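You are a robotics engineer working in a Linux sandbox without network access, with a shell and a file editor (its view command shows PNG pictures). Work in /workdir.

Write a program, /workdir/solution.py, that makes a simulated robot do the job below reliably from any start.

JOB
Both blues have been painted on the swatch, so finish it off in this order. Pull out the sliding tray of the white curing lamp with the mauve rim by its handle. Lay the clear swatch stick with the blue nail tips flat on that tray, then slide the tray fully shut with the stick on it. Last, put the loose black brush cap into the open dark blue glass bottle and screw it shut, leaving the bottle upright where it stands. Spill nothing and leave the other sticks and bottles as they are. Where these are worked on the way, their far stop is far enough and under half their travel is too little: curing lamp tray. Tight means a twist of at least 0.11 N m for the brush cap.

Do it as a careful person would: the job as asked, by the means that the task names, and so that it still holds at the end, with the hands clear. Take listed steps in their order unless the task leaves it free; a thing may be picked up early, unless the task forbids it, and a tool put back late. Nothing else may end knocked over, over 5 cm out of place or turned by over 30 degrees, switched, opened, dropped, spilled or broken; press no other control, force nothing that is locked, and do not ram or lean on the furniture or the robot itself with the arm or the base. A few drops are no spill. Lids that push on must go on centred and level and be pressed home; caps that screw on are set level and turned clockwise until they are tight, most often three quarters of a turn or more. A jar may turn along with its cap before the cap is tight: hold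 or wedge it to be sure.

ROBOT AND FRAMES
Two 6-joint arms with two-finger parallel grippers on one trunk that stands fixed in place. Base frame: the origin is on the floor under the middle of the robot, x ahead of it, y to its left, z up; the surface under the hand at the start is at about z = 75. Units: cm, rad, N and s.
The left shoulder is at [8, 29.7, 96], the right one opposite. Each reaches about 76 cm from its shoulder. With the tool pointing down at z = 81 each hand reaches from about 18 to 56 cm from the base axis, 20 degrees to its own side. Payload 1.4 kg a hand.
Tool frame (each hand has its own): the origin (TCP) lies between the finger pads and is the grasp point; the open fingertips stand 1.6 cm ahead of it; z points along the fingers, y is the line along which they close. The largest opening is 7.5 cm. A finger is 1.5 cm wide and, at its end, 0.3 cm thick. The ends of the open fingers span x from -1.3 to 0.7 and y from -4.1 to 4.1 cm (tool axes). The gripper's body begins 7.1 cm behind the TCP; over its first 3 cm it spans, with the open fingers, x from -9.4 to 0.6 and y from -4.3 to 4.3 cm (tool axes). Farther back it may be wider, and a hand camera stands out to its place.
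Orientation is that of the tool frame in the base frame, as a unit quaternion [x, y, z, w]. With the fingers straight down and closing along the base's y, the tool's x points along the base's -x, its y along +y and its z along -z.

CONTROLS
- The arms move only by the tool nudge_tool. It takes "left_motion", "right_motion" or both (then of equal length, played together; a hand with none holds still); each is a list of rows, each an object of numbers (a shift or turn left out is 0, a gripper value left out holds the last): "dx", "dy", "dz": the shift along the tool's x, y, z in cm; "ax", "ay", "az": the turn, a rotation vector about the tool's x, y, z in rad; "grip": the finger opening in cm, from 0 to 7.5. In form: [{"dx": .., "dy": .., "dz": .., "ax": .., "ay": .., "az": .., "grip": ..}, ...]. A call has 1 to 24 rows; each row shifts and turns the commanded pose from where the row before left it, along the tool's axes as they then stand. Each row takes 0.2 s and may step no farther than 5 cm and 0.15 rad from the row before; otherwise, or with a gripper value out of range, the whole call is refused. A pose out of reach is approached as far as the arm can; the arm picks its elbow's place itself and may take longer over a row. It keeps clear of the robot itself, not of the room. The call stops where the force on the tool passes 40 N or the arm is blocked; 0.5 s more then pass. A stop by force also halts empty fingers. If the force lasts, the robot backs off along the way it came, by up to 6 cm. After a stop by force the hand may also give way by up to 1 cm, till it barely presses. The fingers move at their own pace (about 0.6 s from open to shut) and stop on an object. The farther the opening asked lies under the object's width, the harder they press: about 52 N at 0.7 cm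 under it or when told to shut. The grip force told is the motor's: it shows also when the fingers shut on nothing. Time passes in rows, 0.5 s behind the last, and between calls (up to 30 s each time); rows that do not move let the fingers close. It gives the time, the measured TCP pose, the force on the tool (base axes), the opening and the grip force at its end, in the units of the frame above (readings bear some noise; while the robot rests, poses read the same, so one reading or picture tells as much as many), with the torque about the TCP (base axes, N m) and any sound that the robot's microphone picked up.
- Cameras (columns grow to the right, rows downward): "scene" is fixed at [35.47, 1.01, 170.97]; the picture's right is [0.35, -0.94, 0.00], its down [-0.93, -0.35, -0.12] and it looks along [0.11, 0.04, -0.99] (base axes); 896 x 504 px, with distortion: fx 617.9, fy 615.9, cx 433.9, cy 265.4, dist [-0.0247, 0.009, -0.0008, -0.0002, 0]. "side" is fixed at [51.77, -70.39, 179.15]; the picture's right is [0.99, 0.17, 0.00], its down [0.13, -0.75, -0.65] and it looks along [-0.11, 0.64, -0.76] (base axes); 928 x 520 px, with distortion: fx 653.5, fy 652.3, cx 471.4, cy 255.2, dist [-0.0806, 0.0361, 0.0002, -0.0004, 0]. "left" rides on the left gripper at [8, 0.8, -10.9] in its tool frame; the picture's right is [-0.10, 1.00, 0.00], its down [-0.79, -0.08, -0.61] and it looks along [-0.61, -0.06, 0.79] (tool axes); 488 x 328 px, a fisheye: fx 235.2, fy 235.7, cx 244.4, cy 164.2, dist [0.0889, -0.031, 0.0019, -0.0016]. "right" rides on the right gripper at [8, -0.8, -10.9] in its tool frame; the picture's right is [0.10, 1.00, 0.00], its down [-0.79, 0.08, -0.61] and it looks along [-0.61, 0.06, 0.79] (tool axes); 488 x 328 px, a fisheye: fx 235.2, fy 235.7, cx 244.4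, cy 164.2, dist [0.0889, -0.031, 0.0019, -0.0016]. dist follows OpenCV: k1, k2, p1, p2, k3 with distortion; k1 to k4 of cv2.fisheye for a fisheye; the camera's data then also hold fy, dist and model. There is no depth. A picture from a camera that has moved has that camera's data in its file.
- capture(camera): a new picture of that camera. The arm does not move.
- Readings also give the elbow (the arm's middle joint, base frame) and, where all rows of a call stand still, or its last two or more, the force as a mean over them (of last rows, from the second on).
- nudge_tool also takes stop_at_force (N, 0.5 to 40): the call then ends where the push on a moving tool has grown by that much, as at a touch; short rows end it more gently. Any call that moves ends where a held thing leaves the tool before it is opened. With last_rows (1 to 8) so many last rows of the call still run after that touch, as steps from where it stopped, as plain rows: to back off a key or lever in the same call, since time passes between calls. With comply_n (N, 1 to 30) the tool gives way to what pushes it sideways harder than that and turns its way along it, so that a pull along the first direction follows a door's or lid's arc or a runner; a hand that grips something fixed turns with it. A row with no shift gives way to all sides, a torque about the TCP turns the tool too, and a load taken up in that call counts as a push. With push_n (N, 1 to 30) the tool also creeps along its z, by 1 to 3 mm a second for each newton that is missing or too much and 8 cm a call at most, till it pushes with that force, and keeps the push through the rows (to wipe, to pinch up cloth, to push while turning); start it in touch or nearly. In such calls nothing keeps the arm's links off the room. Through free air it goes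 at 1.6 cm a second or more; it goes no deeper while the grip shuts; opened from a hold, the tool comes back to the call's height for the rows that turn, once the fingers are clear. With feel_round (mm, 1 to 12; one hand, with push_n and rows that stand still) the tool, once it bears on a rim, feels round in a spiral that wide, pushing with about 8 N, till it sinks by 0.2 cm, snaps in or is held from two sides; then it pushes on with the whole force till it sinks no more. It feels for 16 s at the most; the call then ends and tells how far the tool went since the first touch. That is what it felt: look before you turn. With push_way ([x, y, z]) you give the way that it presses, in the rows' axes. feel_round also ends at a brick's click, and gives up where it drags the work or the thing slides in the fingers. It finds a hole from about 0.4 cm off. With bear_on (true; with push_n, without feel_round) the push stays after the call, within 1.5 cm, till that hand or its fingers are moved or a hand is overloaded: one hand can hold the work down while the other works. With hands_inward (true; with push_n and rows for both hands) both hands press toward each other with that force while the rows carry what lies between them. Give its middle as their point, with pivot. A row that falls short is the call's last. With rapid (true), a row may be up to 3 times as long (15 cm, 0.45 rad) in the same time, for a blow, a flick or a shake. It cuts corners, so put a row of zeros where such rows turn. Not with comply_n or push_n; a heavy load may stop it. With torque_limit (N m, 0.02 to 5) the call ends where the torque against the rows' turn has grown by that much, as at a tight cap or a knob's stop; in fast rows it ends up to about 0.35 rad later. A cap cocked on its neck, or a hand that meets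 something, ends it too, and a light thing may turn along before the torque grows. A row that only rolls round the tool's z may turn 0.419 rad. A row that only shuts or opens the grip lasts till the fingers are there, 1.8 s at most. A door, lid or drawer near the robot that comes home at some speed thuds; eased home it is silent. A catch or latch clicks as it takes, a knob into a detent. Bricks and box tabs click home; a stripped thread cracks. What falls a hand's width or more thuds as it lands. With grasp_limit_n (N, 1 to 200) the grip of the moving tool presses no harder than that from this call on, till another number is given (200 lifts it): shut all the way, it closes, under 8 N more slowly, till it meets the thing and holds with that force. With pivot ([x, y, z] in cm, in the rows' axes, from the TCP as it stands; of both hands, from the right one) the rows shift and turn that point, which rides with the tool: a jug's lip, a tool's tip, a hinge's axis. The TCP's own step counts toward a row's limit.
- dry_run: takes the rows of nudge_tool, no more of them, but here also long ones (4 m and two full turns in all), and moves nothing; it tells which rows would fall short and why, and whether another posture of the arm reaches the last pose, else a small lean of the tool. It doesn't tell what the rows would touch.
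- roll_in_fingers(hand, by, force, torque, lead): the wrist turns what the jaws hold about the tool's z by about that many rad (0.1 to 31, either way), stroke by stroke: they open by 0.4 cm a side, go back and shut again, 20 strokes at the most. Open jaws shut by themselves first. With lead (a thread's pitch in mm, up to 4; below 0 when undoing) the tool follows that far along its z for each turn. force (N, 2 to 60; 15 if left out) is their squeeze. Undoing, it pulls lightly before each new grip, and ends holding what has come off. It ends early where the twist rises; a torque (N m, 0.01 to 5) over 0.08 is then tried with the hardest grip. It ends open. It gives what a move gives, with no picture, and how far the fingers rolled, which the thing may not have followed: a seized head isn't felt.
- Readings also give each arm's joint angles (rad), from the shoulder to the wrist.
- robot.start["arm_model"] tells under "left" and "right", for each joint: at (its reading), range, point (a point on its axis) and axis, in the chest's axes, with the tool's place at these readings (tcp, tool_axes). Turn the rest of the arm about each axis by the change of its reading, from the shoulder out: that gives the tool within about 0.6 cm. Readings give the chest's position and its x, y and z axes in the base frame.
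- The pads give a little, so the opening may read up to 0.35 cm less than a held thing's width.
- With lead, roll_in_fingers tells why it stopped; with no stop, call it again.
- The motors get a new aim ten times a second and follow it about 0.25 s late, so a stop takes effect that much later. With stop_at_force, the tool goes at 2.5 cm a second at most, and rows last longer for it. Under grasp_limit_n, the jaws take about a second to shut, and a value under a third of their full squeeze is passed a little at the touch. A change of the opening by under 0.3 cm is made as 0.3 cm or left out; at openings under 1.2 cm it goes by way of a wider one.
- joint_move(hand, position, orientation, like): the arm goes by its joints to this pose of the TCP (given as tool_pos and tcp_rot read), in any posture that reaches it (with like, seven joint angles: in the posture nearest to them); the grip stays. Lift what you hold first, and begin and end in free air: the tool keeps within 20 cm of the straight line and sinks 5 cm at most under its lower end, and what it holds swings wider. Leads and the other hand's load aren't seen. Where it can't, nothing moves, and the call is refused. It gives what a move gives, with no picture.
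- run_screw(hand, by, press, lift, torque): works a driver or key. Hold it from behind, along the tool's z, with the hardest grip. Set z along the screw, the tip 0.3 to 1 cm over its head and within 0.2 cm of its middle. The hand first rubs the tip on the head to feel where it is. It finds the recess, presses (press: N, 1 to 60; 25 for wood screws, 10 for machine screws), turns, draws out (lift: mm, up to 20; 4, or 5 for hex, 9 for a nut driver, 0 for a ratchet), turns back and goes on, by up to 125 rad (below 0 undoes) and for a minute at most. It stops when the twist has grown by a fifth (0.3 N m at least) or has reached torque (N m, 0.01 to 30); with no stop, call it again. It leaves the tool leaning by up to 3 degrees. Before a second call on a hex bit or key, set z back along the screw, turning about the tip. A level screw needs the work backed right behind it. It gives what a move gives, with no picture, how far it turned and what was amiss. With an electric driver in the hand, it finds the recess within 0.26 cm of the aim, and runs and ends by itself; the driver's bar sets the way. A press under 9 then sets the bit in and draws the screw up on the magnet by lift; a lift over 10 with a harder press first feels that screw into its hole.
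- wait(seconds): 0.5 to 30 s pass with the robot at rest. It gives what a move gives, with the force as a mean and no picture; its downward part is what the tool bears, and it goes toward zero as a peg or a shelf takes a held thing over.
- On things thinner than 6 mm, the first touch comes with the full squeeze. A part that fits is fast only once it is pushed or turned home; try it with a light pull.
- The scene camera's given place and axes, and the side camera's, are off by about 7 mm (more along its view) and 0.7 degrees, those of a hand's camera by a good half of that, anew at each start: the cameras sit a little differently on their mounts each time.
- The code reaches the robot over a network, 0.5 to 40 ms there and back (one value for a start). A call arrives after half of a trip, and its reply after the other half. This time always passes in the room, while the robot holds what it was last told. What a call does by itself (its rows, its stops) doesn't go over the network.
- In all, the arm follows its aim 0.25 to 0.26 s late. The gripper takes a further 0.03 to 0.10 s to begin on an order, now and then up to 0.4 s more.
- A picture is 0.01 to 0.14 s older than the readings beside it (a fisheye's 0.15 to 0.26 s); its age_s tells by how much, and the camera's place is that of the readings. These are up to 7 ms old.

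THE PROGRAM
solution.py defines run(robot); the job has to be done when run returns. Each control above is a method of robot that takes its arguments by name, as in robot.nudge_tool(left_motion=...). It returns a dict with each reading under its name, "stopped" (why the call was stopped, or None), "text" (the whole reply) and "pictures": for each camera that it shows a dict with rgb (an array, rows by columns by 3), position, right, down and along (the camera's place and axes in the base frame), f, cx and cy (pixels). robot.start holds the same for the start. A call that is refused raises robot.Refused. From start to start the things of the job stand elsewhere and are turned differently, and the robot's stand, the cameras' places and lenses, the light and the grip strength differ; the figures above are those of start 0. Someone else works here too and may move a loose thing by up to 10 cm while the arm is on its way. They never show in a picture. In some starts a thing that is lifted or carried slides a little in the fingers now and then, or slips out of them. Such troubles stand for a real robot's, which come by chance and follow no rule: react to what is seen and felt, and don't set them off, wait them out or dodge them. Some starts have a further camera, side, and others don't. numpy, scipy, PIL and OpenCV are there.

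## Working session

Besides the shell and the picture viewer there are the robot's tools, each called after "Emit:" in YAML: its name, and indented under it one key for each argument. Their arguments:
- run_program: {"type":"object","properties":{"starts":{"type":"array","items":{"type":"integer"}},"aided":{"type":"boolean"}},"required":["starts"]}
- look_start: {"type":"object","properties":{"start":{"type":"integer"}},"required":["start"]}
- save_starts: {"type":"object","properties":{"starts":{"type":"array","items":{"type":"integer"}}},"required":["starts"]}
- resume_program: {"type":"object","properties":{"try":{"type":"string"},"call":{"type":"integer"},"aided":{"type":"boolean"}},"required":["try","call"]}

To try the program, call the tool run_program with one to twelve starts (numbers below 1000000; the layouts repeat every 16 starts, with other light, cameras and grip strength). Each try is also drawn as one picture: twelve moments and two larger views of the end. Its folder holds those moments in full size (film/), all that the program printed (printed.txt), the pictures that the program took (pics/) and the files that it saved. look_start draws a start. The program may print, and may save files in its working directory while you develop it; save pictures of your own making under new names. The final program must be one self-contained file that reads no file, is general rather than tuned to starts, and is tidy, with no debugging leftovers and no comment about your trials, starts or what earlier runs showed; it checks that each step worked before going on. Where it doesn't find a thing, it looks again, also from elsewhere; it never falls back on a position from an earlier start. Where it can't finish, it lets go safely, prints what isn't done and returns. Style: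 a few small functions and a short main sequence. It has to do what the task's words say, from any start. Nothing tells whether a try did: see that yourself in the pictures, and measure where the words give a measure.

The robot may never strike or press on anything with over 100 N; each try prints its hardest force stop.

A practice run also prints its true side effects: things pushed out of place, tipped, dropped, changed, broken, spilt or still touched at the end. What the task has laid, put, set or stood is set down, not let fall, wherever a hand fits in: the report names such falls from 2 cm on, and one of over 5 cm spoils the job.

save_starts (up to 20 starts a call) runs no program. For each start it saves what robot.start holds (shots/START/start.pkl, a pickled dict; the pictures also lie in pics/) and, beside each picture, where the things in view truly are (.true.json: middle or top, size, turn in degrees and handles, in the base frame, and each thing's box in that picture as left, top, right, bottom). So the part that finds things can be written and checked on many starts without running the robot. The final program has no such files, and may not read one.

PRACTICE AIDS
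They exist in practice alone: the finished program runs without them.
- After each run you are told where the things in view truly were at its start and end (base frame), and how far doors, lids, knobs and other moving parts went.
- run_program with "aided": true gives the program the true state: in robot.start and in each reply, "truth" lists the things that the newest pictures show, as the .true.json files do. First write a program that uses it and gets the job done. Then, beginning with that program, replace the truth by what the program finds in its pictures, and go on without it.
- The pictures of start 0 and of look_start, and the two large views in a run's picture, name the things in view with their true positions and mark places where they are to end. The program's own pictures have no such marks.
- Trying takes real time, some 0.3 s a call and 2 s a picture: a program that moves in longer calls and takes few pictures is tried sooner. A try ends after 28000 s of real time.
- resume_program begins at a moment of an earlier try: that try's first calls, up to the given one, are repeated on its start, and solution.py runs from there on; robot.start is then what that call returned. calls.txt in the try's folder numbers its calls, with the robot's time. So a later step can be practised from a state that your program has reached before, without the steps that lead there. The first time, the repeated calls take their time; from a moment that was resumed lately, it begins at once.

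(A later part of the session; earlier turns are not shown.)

```bash
cd /workdir; ls; cat b.sh; wc -l dev/*.py; cat dev/core.py
```

```text
__pycache__
b.sh
dev
geo.py
ov.py
pics
recal.py
runs
shots
showlog.py
solution.py
start0
truth.py
#!/bin/bash
cd /workdir; cat $(for p in "$@"; do echo dev/$p.py; done) dev/debug.py > solution.py; python3 -m py_compile solution.py
   72 dev/bench.py
   26 dev/cache.py
  108 dev/calib.py
  359 dev/core.py
   41 dev/debug.py
   30 dev/e1.py
   18 dev/e2.py
   24 dev/e3.py
   25 dev/e4.py
   56 dev/e5.py
   22 dev/e6.py
    6 dev/e7.py
   18 dev/e8.py
   42 dev/fit.py
   40 dev/fit2.py
   37 dev/gauge.py
  209 dev/job1.py
   19 dev/joints.py
   10 dev/layouts.py
   82 dev/lib0.py
   25 dev/mc_stick.py
    9 dev/off.py
   46 dev/pnp.py
    8 dev/pullforce.py
   55 dev/reg.py
   95 dev/see.py
   16 dev/stiff.py
   26 dev/survey_run.py
   31 dev/terms.py
   12 dev/tfind.py
   10 dev/tfind2.py
   10 dev/tips.py
   14 dev/tsee.py
 1601 total
"""Cure a swatch stick in the lamp's tray, then screw the brush cap onto its bottle."""
from collections import namedtuple
from contextlib import contextmanager
from itertools import product

import cv2
import numpy as np
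from scipy.optimize import least_squares
from scipy.spatial.transform import Rotation

TABLE = 75.0
ABOVE_ALL = 86.5        # nothing on the table stands this high
UP = np.array([0.0, 0.0, 1.0])
TIP = np.array([0.4, 0.0, 1.6])     # the fingers' end, in the tool frame


class Failed(Exception):
    """A step can't be finished."""


# ---------------------------------------------------------------- geometry

def turn(vector):
    return Rotation.from_rotvec(vector).as_matrix()


def turn_of(matrix):
    return Rotation.from_matrix(matrix).as_rotvec()


def frame(place, axes=np.eye(3)):
    pose = np.eye(4)
    pose[:3, :3], pose[:3, 3] = axes, place
    return pose


def apply(pose, points):
    return np.asarray(points, float) @ pose[:3, :3].T + pose[:3, 3]


def shifted(pose, shift):
    return frame(pose[:3, 3] + shift, pose[:3, :3])


def heading(yaw):
    return np.array([np.cos(np.radians(yaw)), np.sin(np.radians(yaw)), 0.0])


def tool_pose(place, yaw=0.0, pitch=0.0, point=(0, 0, 0)):
    """The tool with its `point` at `place`, the fingers leaning from straight down toward `yaw` by `pitch` degrees."""
    axes = turn([0, 0, np.radians(yaw)]) @ turn([0, -np.radians(pitch), 0]) @ np.diag([-1.0, 1.0, -1.0])
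    return frame(np.asarray(place, float) - axes @ point, axes)


def hull(opening):
    """Points all over a hand and its camera, in the tool frame."""
    end, root = opening / 2 + 0.3, opening / 2 + 2.5
    edges = [((0.4, end, 1.6), (0.3, root, -5)), ((-0.7, end, 1.6), (-8.7, root, -5)), ((0.3, root, -5), (0.6, 4.3, -10)),
             ((-9.4, 4.3, -7), (-9.4, 4.3, -12)), ((0.6, 1, -12), (12, 2.5, -9.5)), ((12, 2.5, -9.5), (12, 2.5, -14))]
    return np.vstack([np.linspace(*edge, 12) * [1, side, 1] for edge in edges for side in (-1, 0, 1)])


def raised(pose):
    """A pose of the tool, lifted until the hand clears everything on the table."""
    return shifted(pose, UP * max(0.0, ABOVE_ALL - apply(pose, hull(7.5))[:, 2].min()))


def gap(a, b):
    """The shift and the turn, in base axes, that lead from pose a to pose b."""
    return b[:3, 3] - a[:3, 3], turn_of(b[:3, :3] @ a[:3, :3].T)


def route(poses, step=2.5):
    return [pose for a, b in zip(poses, poses[1:]) for pose in line(a, b, step)]


def line(a, b, step=2.5):
    shift, spin = gap(a, b)
    count = int(max(np.linalg.norm(shift) / step, np.linalg.norm(spin) / 0.12)) + 1
    return [frame(a[:3, 3] + shift * t, turn(spin * t) @ a[:3, :3]) for t in np.arange(1, count + 1) / count]


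# ---------------------------------------------------------------- cameras

class Picture:
    """A picture with its lens. `pose` is the best known place of the camera."""

    def __init__(self, data):
        self.rgb = data["rgb"]
        self.pose = self.told = frame(data["position"], np.array([data["right"], data["down"], data["along"]]).T)
        self.focal = np.array([data["f"], data.get("fy", data["f"])])
        self.middle = np.array([data["cx"], data["cy"]])
        self.fisheye = data.get("model") == "fisheye"
        self.dist = np.array(data.get("dist", [0.0] * 5), float)
        self.clear = np.ones(self.rgb.shape[:2], np.float32)

    def bend(self, angle):
        return angle * np.polyval([*self.dist[3::-1], 1.0], angle ** 2)

    def project(self, points):
        x, y, z = np.moveaxis((np.asarray(points) - self.pose[:3, 3]) @ self.pose[:3, :3], -1, 0)
        if self.fisheye:
            radius = np.hypot(x, y) + 1e-9
            scale = self.bend(np.minimum(np.arctan2(radius, z), 1.4)) / radius
            return np.stack([x * scale, y * scale], -1) * self.focal + self.middle
        k1, k2, p1, p2, k3 = self.dist
        x, y = (np.clip(v / np.maximum(z, 1e-3), -1.2, 1.2) for v in (x, y))
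        square = x * x + y * y
        scale = 1 + square * (k1 + square * (k2 + square * k3)) + 2 * (p1 * y + p2 * x)
        return np.stack([x * scale + p2 * square, y * scale + p1 * square], -1) * self.focal + self.middle

    def rays(self, pixels):
        """Where pixels of a hand camera look, in the camera's axes."""
        flat = (pixels - self.middle) / self.focal
        radius = np.linalg.norm(flat, axis=-1, keepdims=True) + 1e-9
        angles = np.linspace(0, 1.4, 500)
        angle = np.interp(radius, self.bend(angles), angles)
        return np.concatenate([flat / radius * np.sin(angle), np.cos(angle)], -1)

    def hit(self, rays, height):
        ways = rays @ self.pose[:3, :3].T
        return self.pose[:3, 3] + ways * (height - self.pose[2, 3]) / np.minimum(ways[..., 2:], -0.02)

    def sample(self, image, points):
        """The values of an image of this camera at a 2-d array of points in the room; 0 outside it."""
        return cv2.remap(image, self.project(points).astype(np.float32), None, cv2.INTER_LINEAR)


# ---------------------------------------------------------------- arms

class Arm:
    """One arm. Its poses are true poses: the readings, corrected by what the calibration found."""

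    JOINTS = [0, 1, 3, 4, 5, 6]
    FRICTION = np.radians([0.2, 0.8, 0.48, 0.35, 0.38, 0.3])    # how far each joint trails its command
    PLAY = np.radians([0.12, 0.09, 0.08, 0, 0, 0.04])           # how far each link trails its motor
    SAG = np.array([0, 1.4, 0.0, 9.5, 3.0, 0]) * 1e-4           # rad for each cm of the hand's lever
    SPREAD = np.r_[0.005, 0.009, 0.006, [0.06] * 3, 0.2, 0.35, 0.12, 0.35, 0.35, 0.6, [0.006] * 3]    # of the errors in assume()

    def __init__(self, robot, side):
        self.robot, self.side, self.reply, self.pair = robot, side, robot.start, [self]
        model = robot.start["arm_model"][side]
        chest = frame(robot.start["chest position"], np.array(robot.start["chest axes"]).T)
        self.zero, limits, points, axes = (np.array(model[key])[self.JOINTS] for key in ("at", "range", "point", "axis"))
        self.low, self.high = limits[:, 0] + [0.06, 0.06, 0.37, 0.06, 0.06, 0.06], limits[:, 1] - 0.06
        self.points, self.axes = apply(chest, points), axes @ chest[:3, :3].T
        self.axes /= np.linalg.norm(self.axes, axis=1, keepdims=True)
        self.tool = chest @ frame(model["tcp"], turn(turn_of(np.array(model["tool_axes"]).T)))
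        picture = Picture(robot.start["pictures"][side])
        self.mount, self.clear = np.linalg.inv(self.told_pose()) @ picture.told, picture.clear
        self.assume(np.zeros(15))
        self.way = np.zeros(6)          # the way that each joint last went, from -1 to 1
        self.aim = self.command = self.angles()

    def assume(self, errors):
        """Take on joint offsets, the tool's miss in the first posture, and the camera's shift and turn on its mount."""
        self.offsets, miss, shift, spin = np.split(errors, [6, 9, 12])
        self.shift = miss + self.tool[:3, 3] - self.chain(self.zero + self.slack(self.zero))[0][:3, 3]
        self.camera = self.mount @ frame(shift, turn(spin))

    def read(self, name):
        return np.array(self.reply[f"{self.side}_{name}"], float)

    def angles(self):
        """The joint angles, refined by the tool's pose, which is told more finely."""
        angles = self.read("joint angles")[self.JOINTS]
        for _ in range(2):
            angles = angles + self.step(angles, self.told_pose(), 30)[0]
        return angles

    def told_pose(self):
        return frame(self.read("tool_pos"), Rotation.from_quat(self.read("tcp_rot")).as_matrix())

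    def chain(self, angles):
        """The tool's pose by the arm's model, and a point on each joint's axis with that axis."""
        pose, points, axes = np.eye(4), np.zeros((6, 3)), np.zeros((6, 3))
        for i, spin in enumerate(turn(self.axes * (angles - self.zero)[:, None])):
            points[i], axes[i] = apply(pose, self.points[i]), pose[:3, :3] @ self.axes[i]
            pose = pose @ frame(self.points[i] - spin @ self.points[i], spin)
        return pose @ self.tool, points, axes

    def slack(self, angles):
        pose, points, axes = self.chain(angles)
        lever = apply(pose, [-4, 0, -10]) - points
        return self.offsets + self.SAG * (lever[:, 0] * axes[:, 1] - lever[:, 1] * axes[:, 0])

    def true_pose(self, angles, way=0.0):
        return shifted(self.chain(angles + self.slack(angles) - self.PLAY * way)[0], self.shift)

    def pose(self):
        return self.true_pose(self.angles(), self.way)

    def step(self, angles, pose, damping):
        """A change of the model's joint angles toward a pose, and how far that pose is."""
        now, points, axes = self.chain(angles)
        weight = np.array([1, 1, 1, 20, 20, 20.0])
        miss = np.concatenate(gap(now, pose)) * weight
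        slope = np.hstack([np.cross(axes, now[:3, 3] - points), axes]) * weight
        return np.linalg.solve(slope @ slope.T + damping * np.eye(6), slope @ miss), np.linalg.norm(miss)

    def solve(self, pose, near):
        """The joint angles next to `near` that give a pose, or None."""
        angles = np.array(near)
        for _ in range(25):
            step, miss = self.step(angles + self.slack(angles), shifted(pose, -self.shift), 0.3)
            if miss < 0.01:
                return angles
            moved = np.clip(angles + step / max(1.0, np.abs(step).max() / 0.6), self.low, self.high)
            if np.abs(moved - angles).max() < 2e-5:
                break
            angles = moved
        return None

    def posture(self, pose):
        """The joint angles that give a pose with the elbow up, or None."""
        toward = pose[:3, 3] - 22 * pose[:3, 2] - self.points[0]
        swing = np.arctan2(toward[1], toward[0])
        roll = (np.arctan2(pose[1, 1], pose[0, 1]) - np.pi / 2 - swing + np.pi) % (2 * np.pi) - np.pi
        return self.solve(pose, [swing * self.axes[0, 2], 0.7, 1.4, 0.8, 1.57, np.clip(roll * self.axes[5, 2], -1.9, 1.9)])

    def trace(self, poses, near):
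        """The joint angles along a path, or None where the arm can't follow it."""
        path = []
        for pose in poses:
            angles = self.solve(pose, near)
            if angles is None or np.abs(angles - near).max() > 0.5:
                return None
            path.append(near := angles)
        return path

    def reaches(self, poses):
        """Whether the arm can go through poses with room to spare in every joint."""
        start = self.posture(poses[0])
        path = None if start is None else self.trace(route(poses), start)
        return bool(path) and np.all((path > self.low + 0.08) & (path < self.high - 0.08)) and np.min(path, axis=0)[2] > 0.65

    def rows(self, commands):
        rows, last = [], self.chain(self.command)[0]
        for command in commands:
            for pose in line(last, self.chain(command)[0], 4.5):
                step = np.linalg.inv(last) @ pose
                rows.append(dict(zip(("dx", "dy", "dz", "ax", "ay", "az"), np.r_[step[:3, 3], turn_of(step[:3, :3])].tolist())))
                last = pose
        return rows

    def nudge(self, rows, **options):
        """Play rows. True if they were neither stopped nor cut short."""
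        for first in range(0, len(rows), 24):
            reply = self.robot.nudge_tool(**{f"{self.side}_motion": rows[first:first + 24]}, **options)
            short = "out of reach" in reply["text"]
            for arm in self.pair:
                arm.reply = reply
                if reply["stopped"] or short and arm is self:
                    arm.aim = arm.command = arm.angles()
            if reply["stopped"] or short:
                note('short' * short, reply['text'].split('out of reach')[-1][:120] * short)
                return False
        return True

    def follow(self, path, **options):
        """Move through joint angles, each joint's command leading by its friction. True if nothing stopped it."""
        commands, command = [], self.command
        for angles in path:
            way = np.clip(self.way + (angles - self.aim) / 0.003, -1, 1)
            command = command + angles - self.aim + self.FRICTION * (way - self.way)
            commands.append(command)
            self.aim, self.way = angles, way
        rows, self.command = self.rows(commands), command
        return self.nudge(rows, **options)

    def move(self, pose, step=2.5, **options):
        """Go straight to a pose. True if nothing stopped it."""
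        path = self.trace(line(self.true_pose(self.aim), pose, step), self.aim)
        if path is None:
            raise Failed(f"the {self.side} arm can't reach there")
        return self.follow(path, **options)

    def swing(self, angles):
        """Go to joint angles, all joints together."""
        count = int(np.abs(angles - self.aim).max() / 0.07) + 1
        return self.follow(list(np.linspace(self.aim, angles, count + 1)[1:]))

    def rise(self):
        self.move(raised(self.true_pose(self.aim)))

    def travel(self, pose):
        """Go to a pose in free air, over everything on the table."""
        angles = self.posture(raised(pose))
        if angles is None:
            raise Failed(f"the {self.side} arm can't reach there")
        self.rise()
        if not (self.swing(angles) and self.move(pose)):
            raise Failed(f"the {self.side} arm met something on its way")

    def park(self):
        self.travel(tool_pose([28, 42 * np.sign(self.points[0, 1]), 100]))

    def settle(self, tolerance=0.08):
        """In free air, shake the joints' friction loose until the tool stands at its aim."""
        for _ in range(7):
            if np.linalg.norm(gap(self.pose(), self.true_pose(self.aim))[0] * [1, 1, 0.7]) < tolerance:
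                break
            command = self.command + 0.8 * (self.aim - self.angles()) - 0.5 * self.FRICTION * self.way
            rows = self.rows([command + 1.5 * self.FRICTION * swing for swing in (1, -0.8, 0.6, -0.4, 0.2, 0)])
            self.command, self.way = command, np.zeros(6)
            self.nudge(rows)

    def glide(self, pose, step=0.5, lag=0.9, load=None):
        """Go to a pose in short steps, making up each step's miss in the next. False if the tool is held back by `lag`.

        With `load`, the tool rests on something, and its height gives way until the upward force reads so much.
        """
        for stop in line(self.true_pose(self.aim), pose, step):
            self.aim = self.aim + 0.7 * (self.angles() - self.aim)
            if load is not None:
                stop[2, 3] = self.true_pose(self.aim)[2, 3] - np.clip(0.12 * (load - self.read("force")[2]), -0.7, 0.7)
            moved = self.move(stop)
            note('   glide', gap(self.true_pose(self.aim), self.pose())[0] * 10, self.read('force'))
            if not moved or np.linalg.norm(gap(self.pose(), stop)[0]) > lag:
                return False
        return True

    def press(self, force, **options):
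        """Sink straight down until what lies under the hand pushes back with `force`."""
        self.nudge([{"dz": 0.0}] * 9, push_n=force, push_way=(-self.pose()[2, :3]).tolist(), **options)
        self.aim = self.command = self.angles()

    def bear(self, lead):
        """Lean on what lies under the fingers, keeping the hand's pose, until the command leads by `lead` cm. True if it does."""
        start = self.true_pose(self.aim)
        for _ in range(12):
            self.aim = self.angles()
            moved = self.move(shifted(start, (self.pose()[2, 3] - start[2, 3] - 1.0) * UP))
            note('   bear', gap(start, self.pose())[0], self.read('force'), gap(self.chain(self.command)[0], self.told_pose())[0])
            if not moved or self.pose()[2, 3] < start[2, 3] - 2.5:
                break
            if np.linalg.norm(gap(self.chain(self.command)[0], self.told_pose())[0]) > lead:
                self.aim = self.angles()
                return True
        return False

    def relax(self):
        """Take back all push."""
        angles = self.angles()
        rows = self.rows(np.linspace(self.command, angles, 5)[1:])
        self.aim = self.command = angles
        self.way = np.zeros(6)
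        self.nudge(rows)

    def grip(self, opening, force=200):
        self.nudge([{"grip": opening}], grasp_limit_n=force)
        return float(self.read("opening"))

    def look(self):
        self.reply = self.robot.wait(seconds=0.7)
        picture = Picture(self.robot.capture(camera=self.side)["pictures"][self.side])
        picture.arm, picture.angles, picture.way = self, self.angles(), self.way
        picture.pose, picture.clear = self.pose() @ self.camera, self.clear
        return picture
```

```bash
cd /workdir; cat dev/calib.py dev/see.py
```

```text
# ---------------------------------------------------------------- calibration

SURVEY = {"right": [(34, -10, 89, -25, -30), (50, -5, 93, 15, 22), (39, -16, 93, 90, 10),
                    (35, -7, 91, 22, 32), (35, -21, 89, -80, 10), (36, -4, 90, -72, -40)],
          "left": [(34, 14, 92, 90, -42), (38, 10, 90, 35, 34), (55, 14, 93, -14, 20),
                   (33, -5, 90, 14, 0), (36, 14, 93, -65, 35), (34, 15, 90, -60, -15)]}
FINGERTIP = np.array([0.4, 0.2, 1.6])      # the corner that a hand camera sees, its y counted from the pad


def texture(rgb, blur):
    lab = cv2.cvtColor(np.float32(rgb) / 255, cv2.COLOR_RGB2Lab)
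    return cv2.GaussianBlur(lab, (0, 0), blur) - cv2.GaussianBlur(lab, (0, 0), 4 * blur)


def peak(scores):
    """The best place in a map of match scores, from its middle, with a matrix that weighs a miss. None if there is none."""
    _, best, _, (u, v) = cv2.minMaxLoc(scores)
    if best < 0.6 or min(u, v) == 0 or max(u, v) == len(scores) - 1:
        return None
    near = scores[v - 1:v + 2, u - 1:u + 2].astype(float)
    mixed = (near[0, 2] + near[2, 0] - near[0, 0] - near[2, 2]) / 4
    curve = np.array([[2 * best - near[1, 0] - near[1, 2], mixed], [mixed, 2 * best - near[0, 1] - near[2, 1]]])
    sharp, ways = np.linalg.eigh(curve)
    if sharp[0] <= 1e-6:
        return None
    offset = np.linalg.solve(curve, [near[1, 2] - near[1, 0], near[2, 1] - near[0, 1]]) / 2
    sharp[sharp < 0.15 * sharp[1]] = 0
    return np.array([u, v]) - len(scores) // 2 + np.clip(offset, -1, 1), (ways * np.sqrt(sharp / (1.03 - best))).T


def tie_points(picture, other, half, search, blur):
    """Patches of the table top that a hand's picture shares with another picture."""
    height, width = picture.clear.shape
    pixels = np.dstack(np.meshgrid(np.arange(width), np.arange(height))).astype(float)
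    table = picture.hit(picture.rays(pixels), TABLE)
    usable = (other.sample(other.clear, table) * picture.clear > 0.99) & (table[..., 0] > 20)
    usable &= np.linalg.norm(table - picture.pose[:3, 3], axis=-1) < 55
    expected, reach = texture(other.sample(other.rgb, table), blur), half + search
    seen = cv2.copyMakeBorder(texture(picture.rgb, blur), *[reach] * 4, cv2.BORDER_CONSTANT)
    ties = []
    for v in range(half, height - half, half + 2):
        for u in range(half, width - half, half + 2):
            patch = np.s_[v - half:v + half + 1, u - half:u + half + 1]
            if usable[patch].all() and expected[patch].std() > 0.25:
                found = peak(cv2.matchTemplate(seen[v:v + 2 * reach + 1, u:u + 2 * reach + 1], expected[patch], cv2.TM_CCOEFF_NORMED))
                if found:
                    ties.append((table[v, u], pixels[v, u] + found[0], found[1] * 2 * blur))
    if len(ties) < 8:
        return None
    points, found, weights = map(np.array, zip(*ties))
    return picture, other, (points - other.pose[:3, 3]) @ other.pose[:3, :3], found, weights


def find_fingers(arm, pictures):
    """Mask the open fingers in a hand's pictures; give their tips in the tool frame and in the pictures."""
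    light = np.percentile([picture.rgb.mean(2) for picture in pictures], 60, axis=0).astype(np.float32)
    tips = FINGERTIP * [[1, -1, 1], [1, 1, 1]] + np.outer([-0.5, 0.5], [0, arm.read("opening"), 0])
    pixels = []
    for u, v in pictures[0].project(apply(pictures[0].pose @ np.linalg.inv(arm.camera), tips)).astype(int):
        window = cv2.resize(light[v - 25:v + 25, u - 25:u + 25], None, fx=4, fy=4, interpolation=cv2.INTER_CUBIC)
        limit = (np.median(window[:40]) + np.percentile(window, 4)) / 2
        _, parts, stats, _ = cv2.connectedComponentsWithStats(np.uint8(window < limit))
        rows, columns = np.nonzero(parts == 1 + stats[1:, 4].argmax())
        pixels.append(np.array([columns[rows < rows.min() + 8].mean(), rows.min()]) / 4 + [u - 25.4, v - 25.4])
    arm.clear[:] = cv2.erode(np.float32(light > 0.55 * np.median(light[:120])), np.ones((7, 7)))
    return tips, np.array(pixels)


def calibrate(arms, scene, shots):
    """Find the arms' joint offsets and all cameras' places from how their pictures fit together on the table top.

    Gives the share of the hands' pictures that agree with the result.
    """
    own = [[shot for shot in shots if shot.arm is arm] for arm in arms]
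    fingers = [find_fingers(arm, pictures) for arm, pictures in zip(arms, own)]
    pairs = [(shot, scene) for shot in shots] + [pair for pictures in own for pair in zip(pictures, pictures[-1:] + pictures)]
    pairs += list(zip(*own))
    spread = np.r_[Arm.SPREAD, Arm.SPREAD, 0.7, 0.7, 1.2, [0.012] * 3]

    def misses(errors, ties):
        *own_errors, mount = np.split(errors * spread, [15, 30])
        for arm, values in zip(arms, own_errors):
            arm.assume(values)
        scene.pose = scene.told @ frame(mount[:3], turn(mount[3:]))
        for shot in shots:
            shot.pose = shot.arm.true_pose(shot.angles, shot.way) @ shot.arm.camera
        return [np.einsum("nij,nj->ni", weights, picture.project(other.hit(rays, TABLE)) - found)
                for picture, other, rays, found, weights in ties]

    def cost(errors, ties, scale):
        miss = np.vstack(misses(errors, ties))
        size = np.linalg.norm(miss, axis=1, keepdims=True) / scale + 1e-9
        tips = [pictures[0].project(apply(pictures[0].pose @ np.linalg.inv(arm.camera), points)) - pixels
                for arm, pictures, (points, pixels) in zip(arms, own, fingers)]
        return np.r_[(0.3 * miss * np.sqrt(np.log1p(size ** 2)) / size).ravel(), 2 * np.ravel(tips), errors]

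    errors = np.zeros(36)
    for half, search, blur, scales in ((20, 32, 2.0, (20, 6)), (14, 12, 1.5, (3,)), (10, 4, 1.2, (1,))):
        ties = [tie for pair in pairs if (tie := tie_points(*pair, half, search, blur))]
        if not ties:
            return 0.0
        for scale in scales:
            errors = least_squares(cost, errors, args=(ties, scale), max_nfev=12, ftol=1e-4).x
    note('calib', errors[:15], errors[15:30], errors[30:])
    agreeing = [(np.linalg.norm(miss, axis=1) < 1.5).sum() for miss in misses(errors, ties)]
    return np.mean([sum(count for count, tie in zip(agreeing, ties) if shot in tie[:2]) > 40 for shot in shots])


# ---------------------------------------------------------------- finding things

def rod(a, b, radius):
    """The corners of a cylinder from a to b."""
    across = np.linalg.svd([np.subtract(b, a)])[2][1:]
    angles = np.linspace(0, 2 * np.pi, 24, endpoint=False)
    ring = radius * np.c_[np.cos(angles), np.sin(angles)] @ across
    return np.vstack([ring + a, ring + b])


def slab(xs, ys, zs):
    return np.array([[x, y, z] for x in xs for y in ys for z in zs], float)


# Each shape lists convex parts with their colours. Its frame stands on the ground under it, with x along its yaw.
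HANDLE_SHAPE = [("mauve", rod((0, -2.95, 1.5), (0, 2.95, 1.5), 0.35)), ("mauve", slab((2.05, 2.5), (-7.7, 7.7), (1.0, 1.8))),
          *[("mauve", rod((0, y, 1.5), (2.1, y, 1.5), 0.35)) for y in (-2.95, 2.95)]]
RIM_SHAPE = [*[("mauve", slab((2.95, 3.15), (8.5 * side, 10.05 * side), (0.75, 7.2))) for side in (-1, 1)],
       ("mauve", np.vstack([slab((2.95, 3.15), (-y, y), (z,)) for y, z in ((9.9, 6.95), (9.0, 8.4), (7.0, 9.2))]))]
STICK_SHAPE = [("navy", slab((-2.3, -0.14), (-0.5, 0.5), (0.3, 0.4))), ("cyan", slab((1.06, 3.22), (-0.5, 0.5), (0.3, 0.4)))]
CAP_SHAPE = [("black", rod((-1.85, 0, 0.95), (1.85, 0, 0.95), 0.92)), ("navy", rod((1.85, 0, 0.95), (4.15, 0, 0.95), 0.22)),
       ("black", rod((4.15, 0, 0.95), (5.1, 0, 0.95), 0.17))]
BOTTLE_SHAPE = [("polish", rod((0, 0, 2.4), (0, 0, 2.7), 1.35))]
GLINT = {"black": 0.4, "polish": 1.2}       # half the width of the highlights that hide a colour


def ramp(values, low, high):
    return np.clip((values - low) / (high - low), 0, 1)


def colours(picture):
    """How surely each pixel has each colour, judged against the grey of the table top."""
    table = np.dstack([*np.meshgrid(np.arange(24, 56, 0.5), np.arange(-25, 35, 0.5)), np.full((120, 64), TABLE)])
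    seen = picture.sample(picture.rgb, table)[picture.sample(picture.clear, table) > 0.99]
    grey = np.median(seen if len(seen) > 50 else picture.rgb.reshape(-1, 3), axis=0)
    red, green, blue = np.moveaxis(np.log((cv2.GaussianBlur(np.float32(picture.rgb), (0, 0), 0.6) + 6) / np.float32(grey + 6)), -1, 0)
    bluish, greenish = ramp(blue - red, 0.2, 0.6), ramp((green - red) / np.maximum(blue - red, 0.1), 0.35, 0.55)
    dark = ramp(-(red + green) / 2, 0.45, 0.9)
    return {"navy": bluish * (1 - greenish), "cyan": bluish * greenish, "polish": bluish * (1 - greenish),
            "black": dark * (1 - bluish),
            "mauve": ramp((red + blue) / 2 - green, 0.04, 0.12) * ramp(abs(blue - red), 0.3, 0.2) * (1 - dark)}


def stand(place):
    """The frame of a place, which is x, y, the ground's z, and the yaw in degrees."""
    return frame(place[:3], turn([0, 0, np.radians(place[3])]))


def disc(radius):
    return cv2.getStructuringElement(cv2.MORPH_ELLIPSE, (int(radius) * 2 + 1,) * 2)


def outlines(shape, place, eye, level):
    """The parts of a shape at a place as an eye sees them on a level plane, from that place."""
    for colour, corners in shape:
        ways = apply(stand(place), corners) - eye
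        yield colour, (eye + ways * (level - eye[2]) / np.minimum(ways[:, 2:], -1))[:, :2] - place[:2]


def match(picture, shape, place, reach, spins, pixel):
    """Where a shape fits a picture best within `reach` of a place, and how well, from 0 to 1."""
    eye, level = picture.pose[:3, 3], place[2] + np.mean([corners[:, 2].mean() for _, corners in shape])
    half = int(min(max(np.hypot(*points.T).max() for _, points in outlines(shape, place, eye, level)) + 1.5, 20) / pixel)
    steps = np.arange(-half - int(reach / pixel), half + int(reach / pixel) + 1) * pixel
    plane = np.dstack([*np.meshgrid(place[0] + steps, place[1] + steps), np.full((len(steps),) * 2, level)])
    steep = np.linalg.norm(plane - eye, axis=-1)[half:-half, half:-half] < 1.7 * (eye[2] - level)
    seen = {colour: cv2.morphologyEx(picture.sample(picture.colours[colour] * picture.clear, plane), cv2.MORPH_CLOSE,
                                     disc(GLINT.get(colour, 0) / pixel)) for colour in dict(shape)}
    best = -1, place
    for spin in spins:
        drawn, scores = {colour: np.zeros((2 * half + 1,) * 2, np.float32) for colour in seen}, np.float32(steep)
        for colour, points in outlines(shape, place + [0, 0, 0, spin], eye, level):
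            cv2.fillConvexPoly(drawn[colour], cv2.convexHull(np.int32((points / pixel + half) * 16)), 1, shift=4)
        for colour, mask in drawn.items():
            shared, around = (cv2.matchTemplate(seen[colour], area, cv2.TM_CCORR) for area in (mask, cv2.dilate(mask, disc(1 / pixel))))
            scores *= np.maximum(2 * shared / (around + mask.sum() + 1), 0) ** (1 / len(seen))
        _, score, _, (u, v) = cv2.minMaxLoc(cv2.GaussianBlur(scores, (0, 0), 1))
        if score > best[0]:
            best = score, place + [steps[half + u], steps[half + v], 0, spin]
    return best


def locate(picture, shape, place, reach, swing=180):
    """Look for a shape within `reach` cm and `swing` degrees of a place. Gives the fit, from 0 to 1, and the place."""
    if not hasattr(picture, "colours"):
        picture.colours = colours(picture)
    place = np.array(place, float)
    for most, widest, step, pixel in ((99, 180, 10, 0.25), (3, 10, 5, 0.2), (0.8, 6, 2, 0.08), (0.25, 1.5, 0.5, 0.04)):
        turns = min(swing, widest) // step
        score, place = match(picture, shape, place, min(reach, most), np.arange(-turns, turns + 1) * step, pixel)
        if score < 0.3:
            break
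    return score, place
```

```bash
cd /workdir; cat dev/bench.py dev/job1.py dev/debug.py dev/e7.py
```

```text
# ---------------------------------------------------------------- the bench

Thing = namedtuple("Thing", "name shape swing least ends width grips", defaults=[None] * 3)
LAMP = Thing("lamp", HANDLE_SHAPE + RIM_SHAPE, 30, 0.72)
BOTTLE = Thing("bottle", BOTTLE_SHAPE, 0, 0.7)
STICK = Thing("swatch stick", STICK_SHAPE, 180, 0.6, (-6.3, 6.3), 1.2, (0, 2, -2, 4, -4))
CAP = Thing("brush cap", CAP_SHAPE, 180, 0.68, (-1.85, 5.1), 1.85, (0,))
PULL, BED = 12.0, 1.2       # how far the tray is pulled out, and the height of its bed over the table


class Bench:
    """The two arms, the fixed camera, and the places of the lamp and the bottle, which the hands keep clear of."""

    def __init__(self, robot):
        self.robot = robot
        self.arms = self.right, self.left = Arm(robot, "right"), Arm(robot, "left")
        self.right.pair = self.left.pair = self.arms
        self.scene = self.lamp = self.home = self.bottle = None
        self.pulled = 0.0

    def park(self):
        for arm in self.arms:
            arm.park()

    def overview(self):
        self.park()
        picture = Picture(self.robot.capture(camera="scene")["pictures"]["scene"])
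        picture.pose = self.scene.pose if self.scene else picture.told
        return picture

    def tour(self):
        pictures = []
        for arm in self.arms:
            for *place, yaw, pitch in SURVEY[arm.side]:
                arm.swing(arm.posture(tool_pose(place, yaw, pitch)))
                pictures.append(arm.look())
            arm.park()
        return pictures

    def survey(self):
        self.scene, pictures = self.overview(), self.tour()
        if calibrate(self.arms, self.scene, pictures) < 0.5:
            raise Failed("the cameras' pictures don't fit together")
        self.lamp, self.bottle = (self.find(thing, [self.scene, *pictures]) for thing in (LAMP, BOTTLE))
        self.home = self.lamp.copy()

    def find(self, thing, pictures=()):
        """Where a thing is: from the pictures at hand, else from the fixed camera, else from a tour of the hands."""
        for look in (lambda: pictures, lambda: [self.overview()], self.tour):
            best = thing.least, None
            for picture, x, y in product(look(), (33, 60), (-18, 14)):
                if best[0] < 0.85:
                    best = max(best, locate(picture, thing.shape, [x, y, TABLE, 0], 17, thing.swing), key=lambda fit: fit[0])
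            note('find', thing.name, best)
            if best[1] is not None:
                return best[1]
        raise Failed(f"the {thing.name} can't be found")

    def clear(self, points):
        """Whether points keep off the robot's base, the lamp with its tray and neighbours, and the bottle."""
        x, y, z = apply(np.linalg.inv(stand(self.lamp)), points).T
        side, off = abs(y), np.hypot(*(points[:, :2] - self.bottle[:2]).T)
        base = (points[:, 0] < 18.7) & (z > 6) & (z < 17)
        lamp = (x > np.where(side < 11.5, 2.6, -1)) & (z < 10) & ((side > 7.5) | (z > 6))
        tray = (x > -self.pulled - 1.5) & (side < 8.3) & (z < BED)
        return not np.any(base | lamp | tray | (z < -0.1) | (off < 2.15) & (z < 4.2) | (off < 1.3) & (z < 5.8))

    def free(self, arm, poses, points):
        """Whether an arm can take points that ride on its tool through poses."""
        return all(self.clear(apply(pose, points)) for pose in poses[:1] + route(poses, 1.5)) and arm.reaches(poses)


# ---------------------------------------------------------------- taking up and laying down

def view(arm, target, height, back, yaw, pitch):
    """The tool's pose that has its camera `height` over a target and `back` from it."""
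    pose = tool_pose([0, 0, 0], yaw, pitch)
    return shifted(pose, target[:3] + height * UP - back * heading(yaw) - (pose @ arm.camera)[:3, 3])


def grasps(bench, arm, thing, place, pitches, flips=(0, 180)):
    """The free ways to take a lying thing by its sides, with the fingertips on the ground."""
    for along, pitch, flip in product(thing.grips, pitches, flips):
        corner = TIP if pitch >= 0 else TIP - [1.1, 0, 0]
        pose = tool_pose(place[:3] + along * heading(place[3]), place[3] + flip, pitch, corner)
        pose = shifted(pose, -0.4 * np.sign(pitch) * heading(place[3] + flip))
        if bench.free(arm, [raised(pose), pose], hull(thing.width + 1.6)):
            yield pose


def carries(bench, arm, thing, place, pitches, goals):
    """The free ways to carry a lying thing, low over the table, to one of the goals: each a list of the tool's poses."""
    for grasp in grasps(bench, arm, thing, place, pitches):
        hold = np.linalg.inv(stand(place)) @ grasp
        load = np.vstack([hull(thing.width + 1.6), apply(np.linalg.inv(hold), np.outer(np.linspace(*thing.ends, 9), [1, 0, 0]) + 0.2 * UP)])
        for goal in goals:
            end = stand(goal) @ hold
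            lifts = [shifted(pose, (TABLE + 3 - ground) * UP) for pose, ground in ((grasp, place[2]), (end, goal[2]))]
            if bench.free(arm, [lifts[0], lifts[1], end, raised(end)], load):
                yield [grasp, *lifts, end]


def approach(bench, arm, thing, plan):
    """Bring a hand over a thing, until it sees the thing where `plan` had it. Gives the plan's poses, or None."""
    place = bench.find(thing)
    for _ in range(5):
        poses = plan(place)
        if poses is None:
            return None
        arm.grip(7.5)
        arm.travel(raised(poses[0]))
        score, seen = locate(arm.look(), thing.shape, place, 11)
        note('approach', thing.name, score, seen, place)
        if score < thing.least:
            place = bench.find(thing)
        elif np.linalg.norm(seen[:2] - place[:2]) > 1.0 or heading(seen[3]) @ heading(place[3]) < 0.99:
            place = seen
        elif (better := plan(place := seen)) and np.linalg.norm(gap(better[0], poses[0])[1]) < 0.15:
            return better
    raise Failed(f"the {thing.name} doesn't show the same place twice")


def holds(arm, thing):
    return abs(arm.read("opening") - thing.width + 0.1) < 0.35


def take(arm, thing, grasp):
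    """Set the fingertips on the ground beside a thing and close them on it. True if they hold it."""
    arm.grip(thing.width + 1.6)
    arm.move(shifted(grasp, 2.5 * UP))
    arm.glide(shifted(grasp, 0.5 * UP))
    arm.press(3)
    note('touch', apply(arm.pose(), TIP) - apply(grasp, TIP), arm.read('force'))
    arm.grip(0, 14)
    note('took', arm.read('opening'), arm.read('grasp_force'), apply(arm.pose(), TIP) - apply(grasp, TIP))
    return holds(arm, thing)


def let_go(arm, thing):
    arm.grip(thing.width + 1.6)
    arm.move(shifted(arm.true_pose(arm.aim), 3 * UP))
    arm.rise()
    arm.grip(7.5)


def carry(arm, thing, poses):
    """Take a thing at the first pose and lay it down at the last. True if it stayed in the hand."""
    grasp, *lifts, end = poses
    done = take(arm, thing, grasp) and all(arm.move(pose, 1.2) for pose in lifts) and holds(arm, thing)
    if done:
        arm.glide(shifted(end, 0.4 * UP))
        arm.press(1)
        note('laid', apply(arm.pose(), TIP) - apply(end, TIP), arm.read('force'))
    let_go(arm, thing)
    return done


def make_room(bench, arm, thing, goals):
    """Move a thing from where it can't be taken the right way to a free spot."""
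    plan = lambda place: next(carries(bench, arm, thing, place, (20, 5, -10, -22, -33), goals), None)
    poses = approach(bench, arm, thing, plan)
    if poses is None:
        raise Failed(f"the hand can't get at the {thing.name}")
    carry(arm, thing, poses)


# ---------------------------------------------------------------- the tray and the stick

def by_lamp(bench, x, y, z, yaw):
    """A place given in the lamp's frame, whose origin lies on the table under the shut tray's handle."""
    return np.r_[apply(stand(bench.lamp), [x, y, z]), bench.lamp[3] + yaw]


def sight(arm, name, shape, places, reach):
    """Look at a part of the lamp from in front, at each place where it may be. Gives its place."""
    for yaw, place in product((-15, 0, -30), places):
        arm.travel(view(arm, place, 20, 15, place[3] + yaw, 34))
        score, seen = locate(arm.look(), shape, place, reach, 10)
        note('sight', name, score, seen)
        if score > 0.63:
            return seen
    raise Failed(f"the {name} can't be found")


def measure_tray(bench):
    """Look where the lamp stands and how far its tray is out. Gives the handle's place."""
    bench.lamp = sight(bench.left, "lamp's rim", RIM_SHAPE, [bench.lamp, by_lamp(bench, -6, 0, 0, 0)], 4)
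    handle = sight(bench.left, "tray's handle", HANDLE_SHAPE, [by_lamp(bench, -out, 0, 0, 0) for out in (bench.pulled, 6, 0, 12)], 3.5)
    bench.lamp[3] = handle[3]
    bench.pulled = (bench.lamp - handle)[:3] @ heading(handle[3])
    note('pulled', bench.pulled)
    return handle


@contextmanager
def holding_lamp(bench):
    """Bear down on the lamp's top with the right hand, beside the buttons, so that the lamp stays where it is."""
    arm = bench.right
    poses = [tool_pose(by_lamp(bench, 5.2, -6.4, 9.2, 0)[:3], yaw, 69, TIP) for yaw in (62, 55, 48, 40)]
    pose = next((pose for pose in poses if arm.reaches([raised(pose), pose])), poses[-1])
    arm.grip(0, 10)
    arm.travel(shifted(pose, 2 * UP))
    arm.glide(pose)
    if not arm.bear(7.8):
        raise Failed("the lamp can't be held")
    note('hold', apply(arm.pose(), TIP), apply(arm.pose(), TIP) - apply(pose, TIP), arm.read('force'))
    yield
    note('held', apply(arm.pose(), TIP), arm.read('force'))
    bench.left.relax()
    arm.relax()
    arm.park()
    arm.grip(7.5)


def slide_tray(bench, handle, out):
    """Take the handle by its two ends and slide the tray until it is `out` cm out, or shut and pushed home."""
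    arm, way = bench.left, bench.pulled - out
    depth, load, beyond = (1.0, 1, 0) if out else (0.7, 5, np.clip((bench.home - bench.lamp)[:3] @ heading(handle[3]), 1, 4))

    def at(x, z=0.0):
        return tool_pose(apply(stand(handle), [x + depth, 0, z + 0.5]), handle[3], 41, TIP)

    arm.travel(at(-4.5, 1.5))
    arm.glide(at(-2.5), lag=2)
    arm.glide(at(0))
    note('handle', arm.grip(0, 40))
    if abs(arm.read("opening") - 6.5) < 0.25:
        with holding_lamp(bench):
            arm.glide(at(np.sign(way) * max(abs(way) - 1.2, 0)), 0.7, 2.5, load)
            lampstate(bench, 'most')
            arm.glide(at(way + beyond), 0.3, 1.5, load)
            lampstate(bench, 'all')
    arm.grip(7.5)
    arm.move(shifted(arm.pose(), -2.5 * heading(handle[3]) + UP))


def move_tray(bench, out, tolerance):
    """Slide the tray until it is seen to stand `out` cm out."""
    for _ in range(4):
        handle = measure_tray(bench)
        if abs(bench.pulled - out) < tolerance:
            return
        slide_tray(bench, handle, out)
        bench.pulled = out
    raise Failed("the tray doesn't slide all the way")


def stick_plan(bench, place):
    goals = [by_lamp(bench, 9.3 - bench.pulled, 0, BED, yaw + flip) for yaw in (-50, -40, -60, -30) for flip in (0, 180)]
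    return next(carries(bench, bench.left, STICK, place, (35,), goals), None)


def shift_stick(bench):
    goals = [np.array([x, bench.lamp[1] + 14, TABLE, yaw + flip]) for x, yaw, flip in product((36, 32), (-70, -90), (0, 180))]
    make_room(bench, bench.left, STICK, goals)


def open_tray(bench):
    """Pull the tray out, with the stick out of its way."""
    for _ in range(3):
        bench.pulled = PULL
        if bench.clear(apply(stand(bench.find(STICK)), slab(np.linspace(*STICK.ends, 9), (-1, 1), (0.2,))) ):
            break
        bench.pulled = 0.0
        shift_stick(bench)
    bench.pulled = 0.0
    move_tray(bench, PULL, 1.5)


def lay_stick(bench):
    for _ in range(6):
        poses = approach(bench, bench.left, STICK, lambda place: stick_plan(bench, place))
        if poses is None:
            shift_stick(bench)
        elif carry(bench.left, STICK, poses):
            score, place = locate(bench.left.look(), STICK.shape, by_lamp(bench, 9.3 - bench.pulled, 0, BED, 0), 6)
            note('on bed', score, apply(np.linalg.inv(stand(bench.lamp)), place[:3]) + [bench.pulled, 0, 0], place[3])
            return
    raise Failed("the stick doesn't get onto the tray")


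# ---- development only
import pickle as _pickle, time as _time, traceback as _tb
np.set_printoptions(precision=2, suppress=True, linewidth=170)
class _Spy:
    def __init__(s, robot):
        s._r = robot; s.start = robot.start; s.Refused = robot.Refused; s.log = [('start', {}, robot.start)]; s.out = open('notes.txt', 'w')
    def __getattr__(s, name):
        def call(**k):
            r = getattr(s._r, name)(**k); s.log.append((name, k, r))
            if r.get('stopped'): note('STOP', name, r['stopped'])
            for key in r:
                if 'sound' in key or 'heard' in key or 'short' in key: note(key, r[key])
            return r
        return call
_spy = None
def note(*a):
    if _spy: print(len(_spy.log) - 1, *a, file=_spy.out, flush=True)
def keep(name, value):
    if _spy: _spy.log[-1][2].setdefault('kept', {})[name] = value
def truth(name, k=0):
    for n, _, r in _spy.log[::-1]:
        T = sorted([t for t in r.get('truth', []) if t['name'] == name], key=lambda t: t.get('centre', [0])[0])
        if T and (name != 'brush cap' or T[0]['centre'][0] < 52): return T[k]
def lampstate(b,t):
    r=b.robot.capture(camera='scene')
    if 'truth' in r:
        try: T=truth('curing lamp tray'); note('   LAMP',t,T['now'],T['handles'],T['axis'])
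        except Exception: note('   LAMP unseen')
_run = run
_look = Arm.look
def _kept_look(self):
    p = _look(self); keep('pose', p.pose); keep('tool', self.pose()); keep('state', (self.angles(), self.way, None)); return p
Arm.look = _kept_look
def run(robot):
    global _spy
    _spy = _Spy(robot)
    try: _run(_spy)
    except Exception: _tb.print_exc()
    finally: _pickle.dump(_spy.log, open('log.pkl', 'wb'))

def run(robot):
    b=Bench(robot); b.survey()
    open_tray(b); lampstate(b,'opened')
    lay_stick(b)
    move_tray(b,0,0.3); b.park(); lampstate(b,'end')
```

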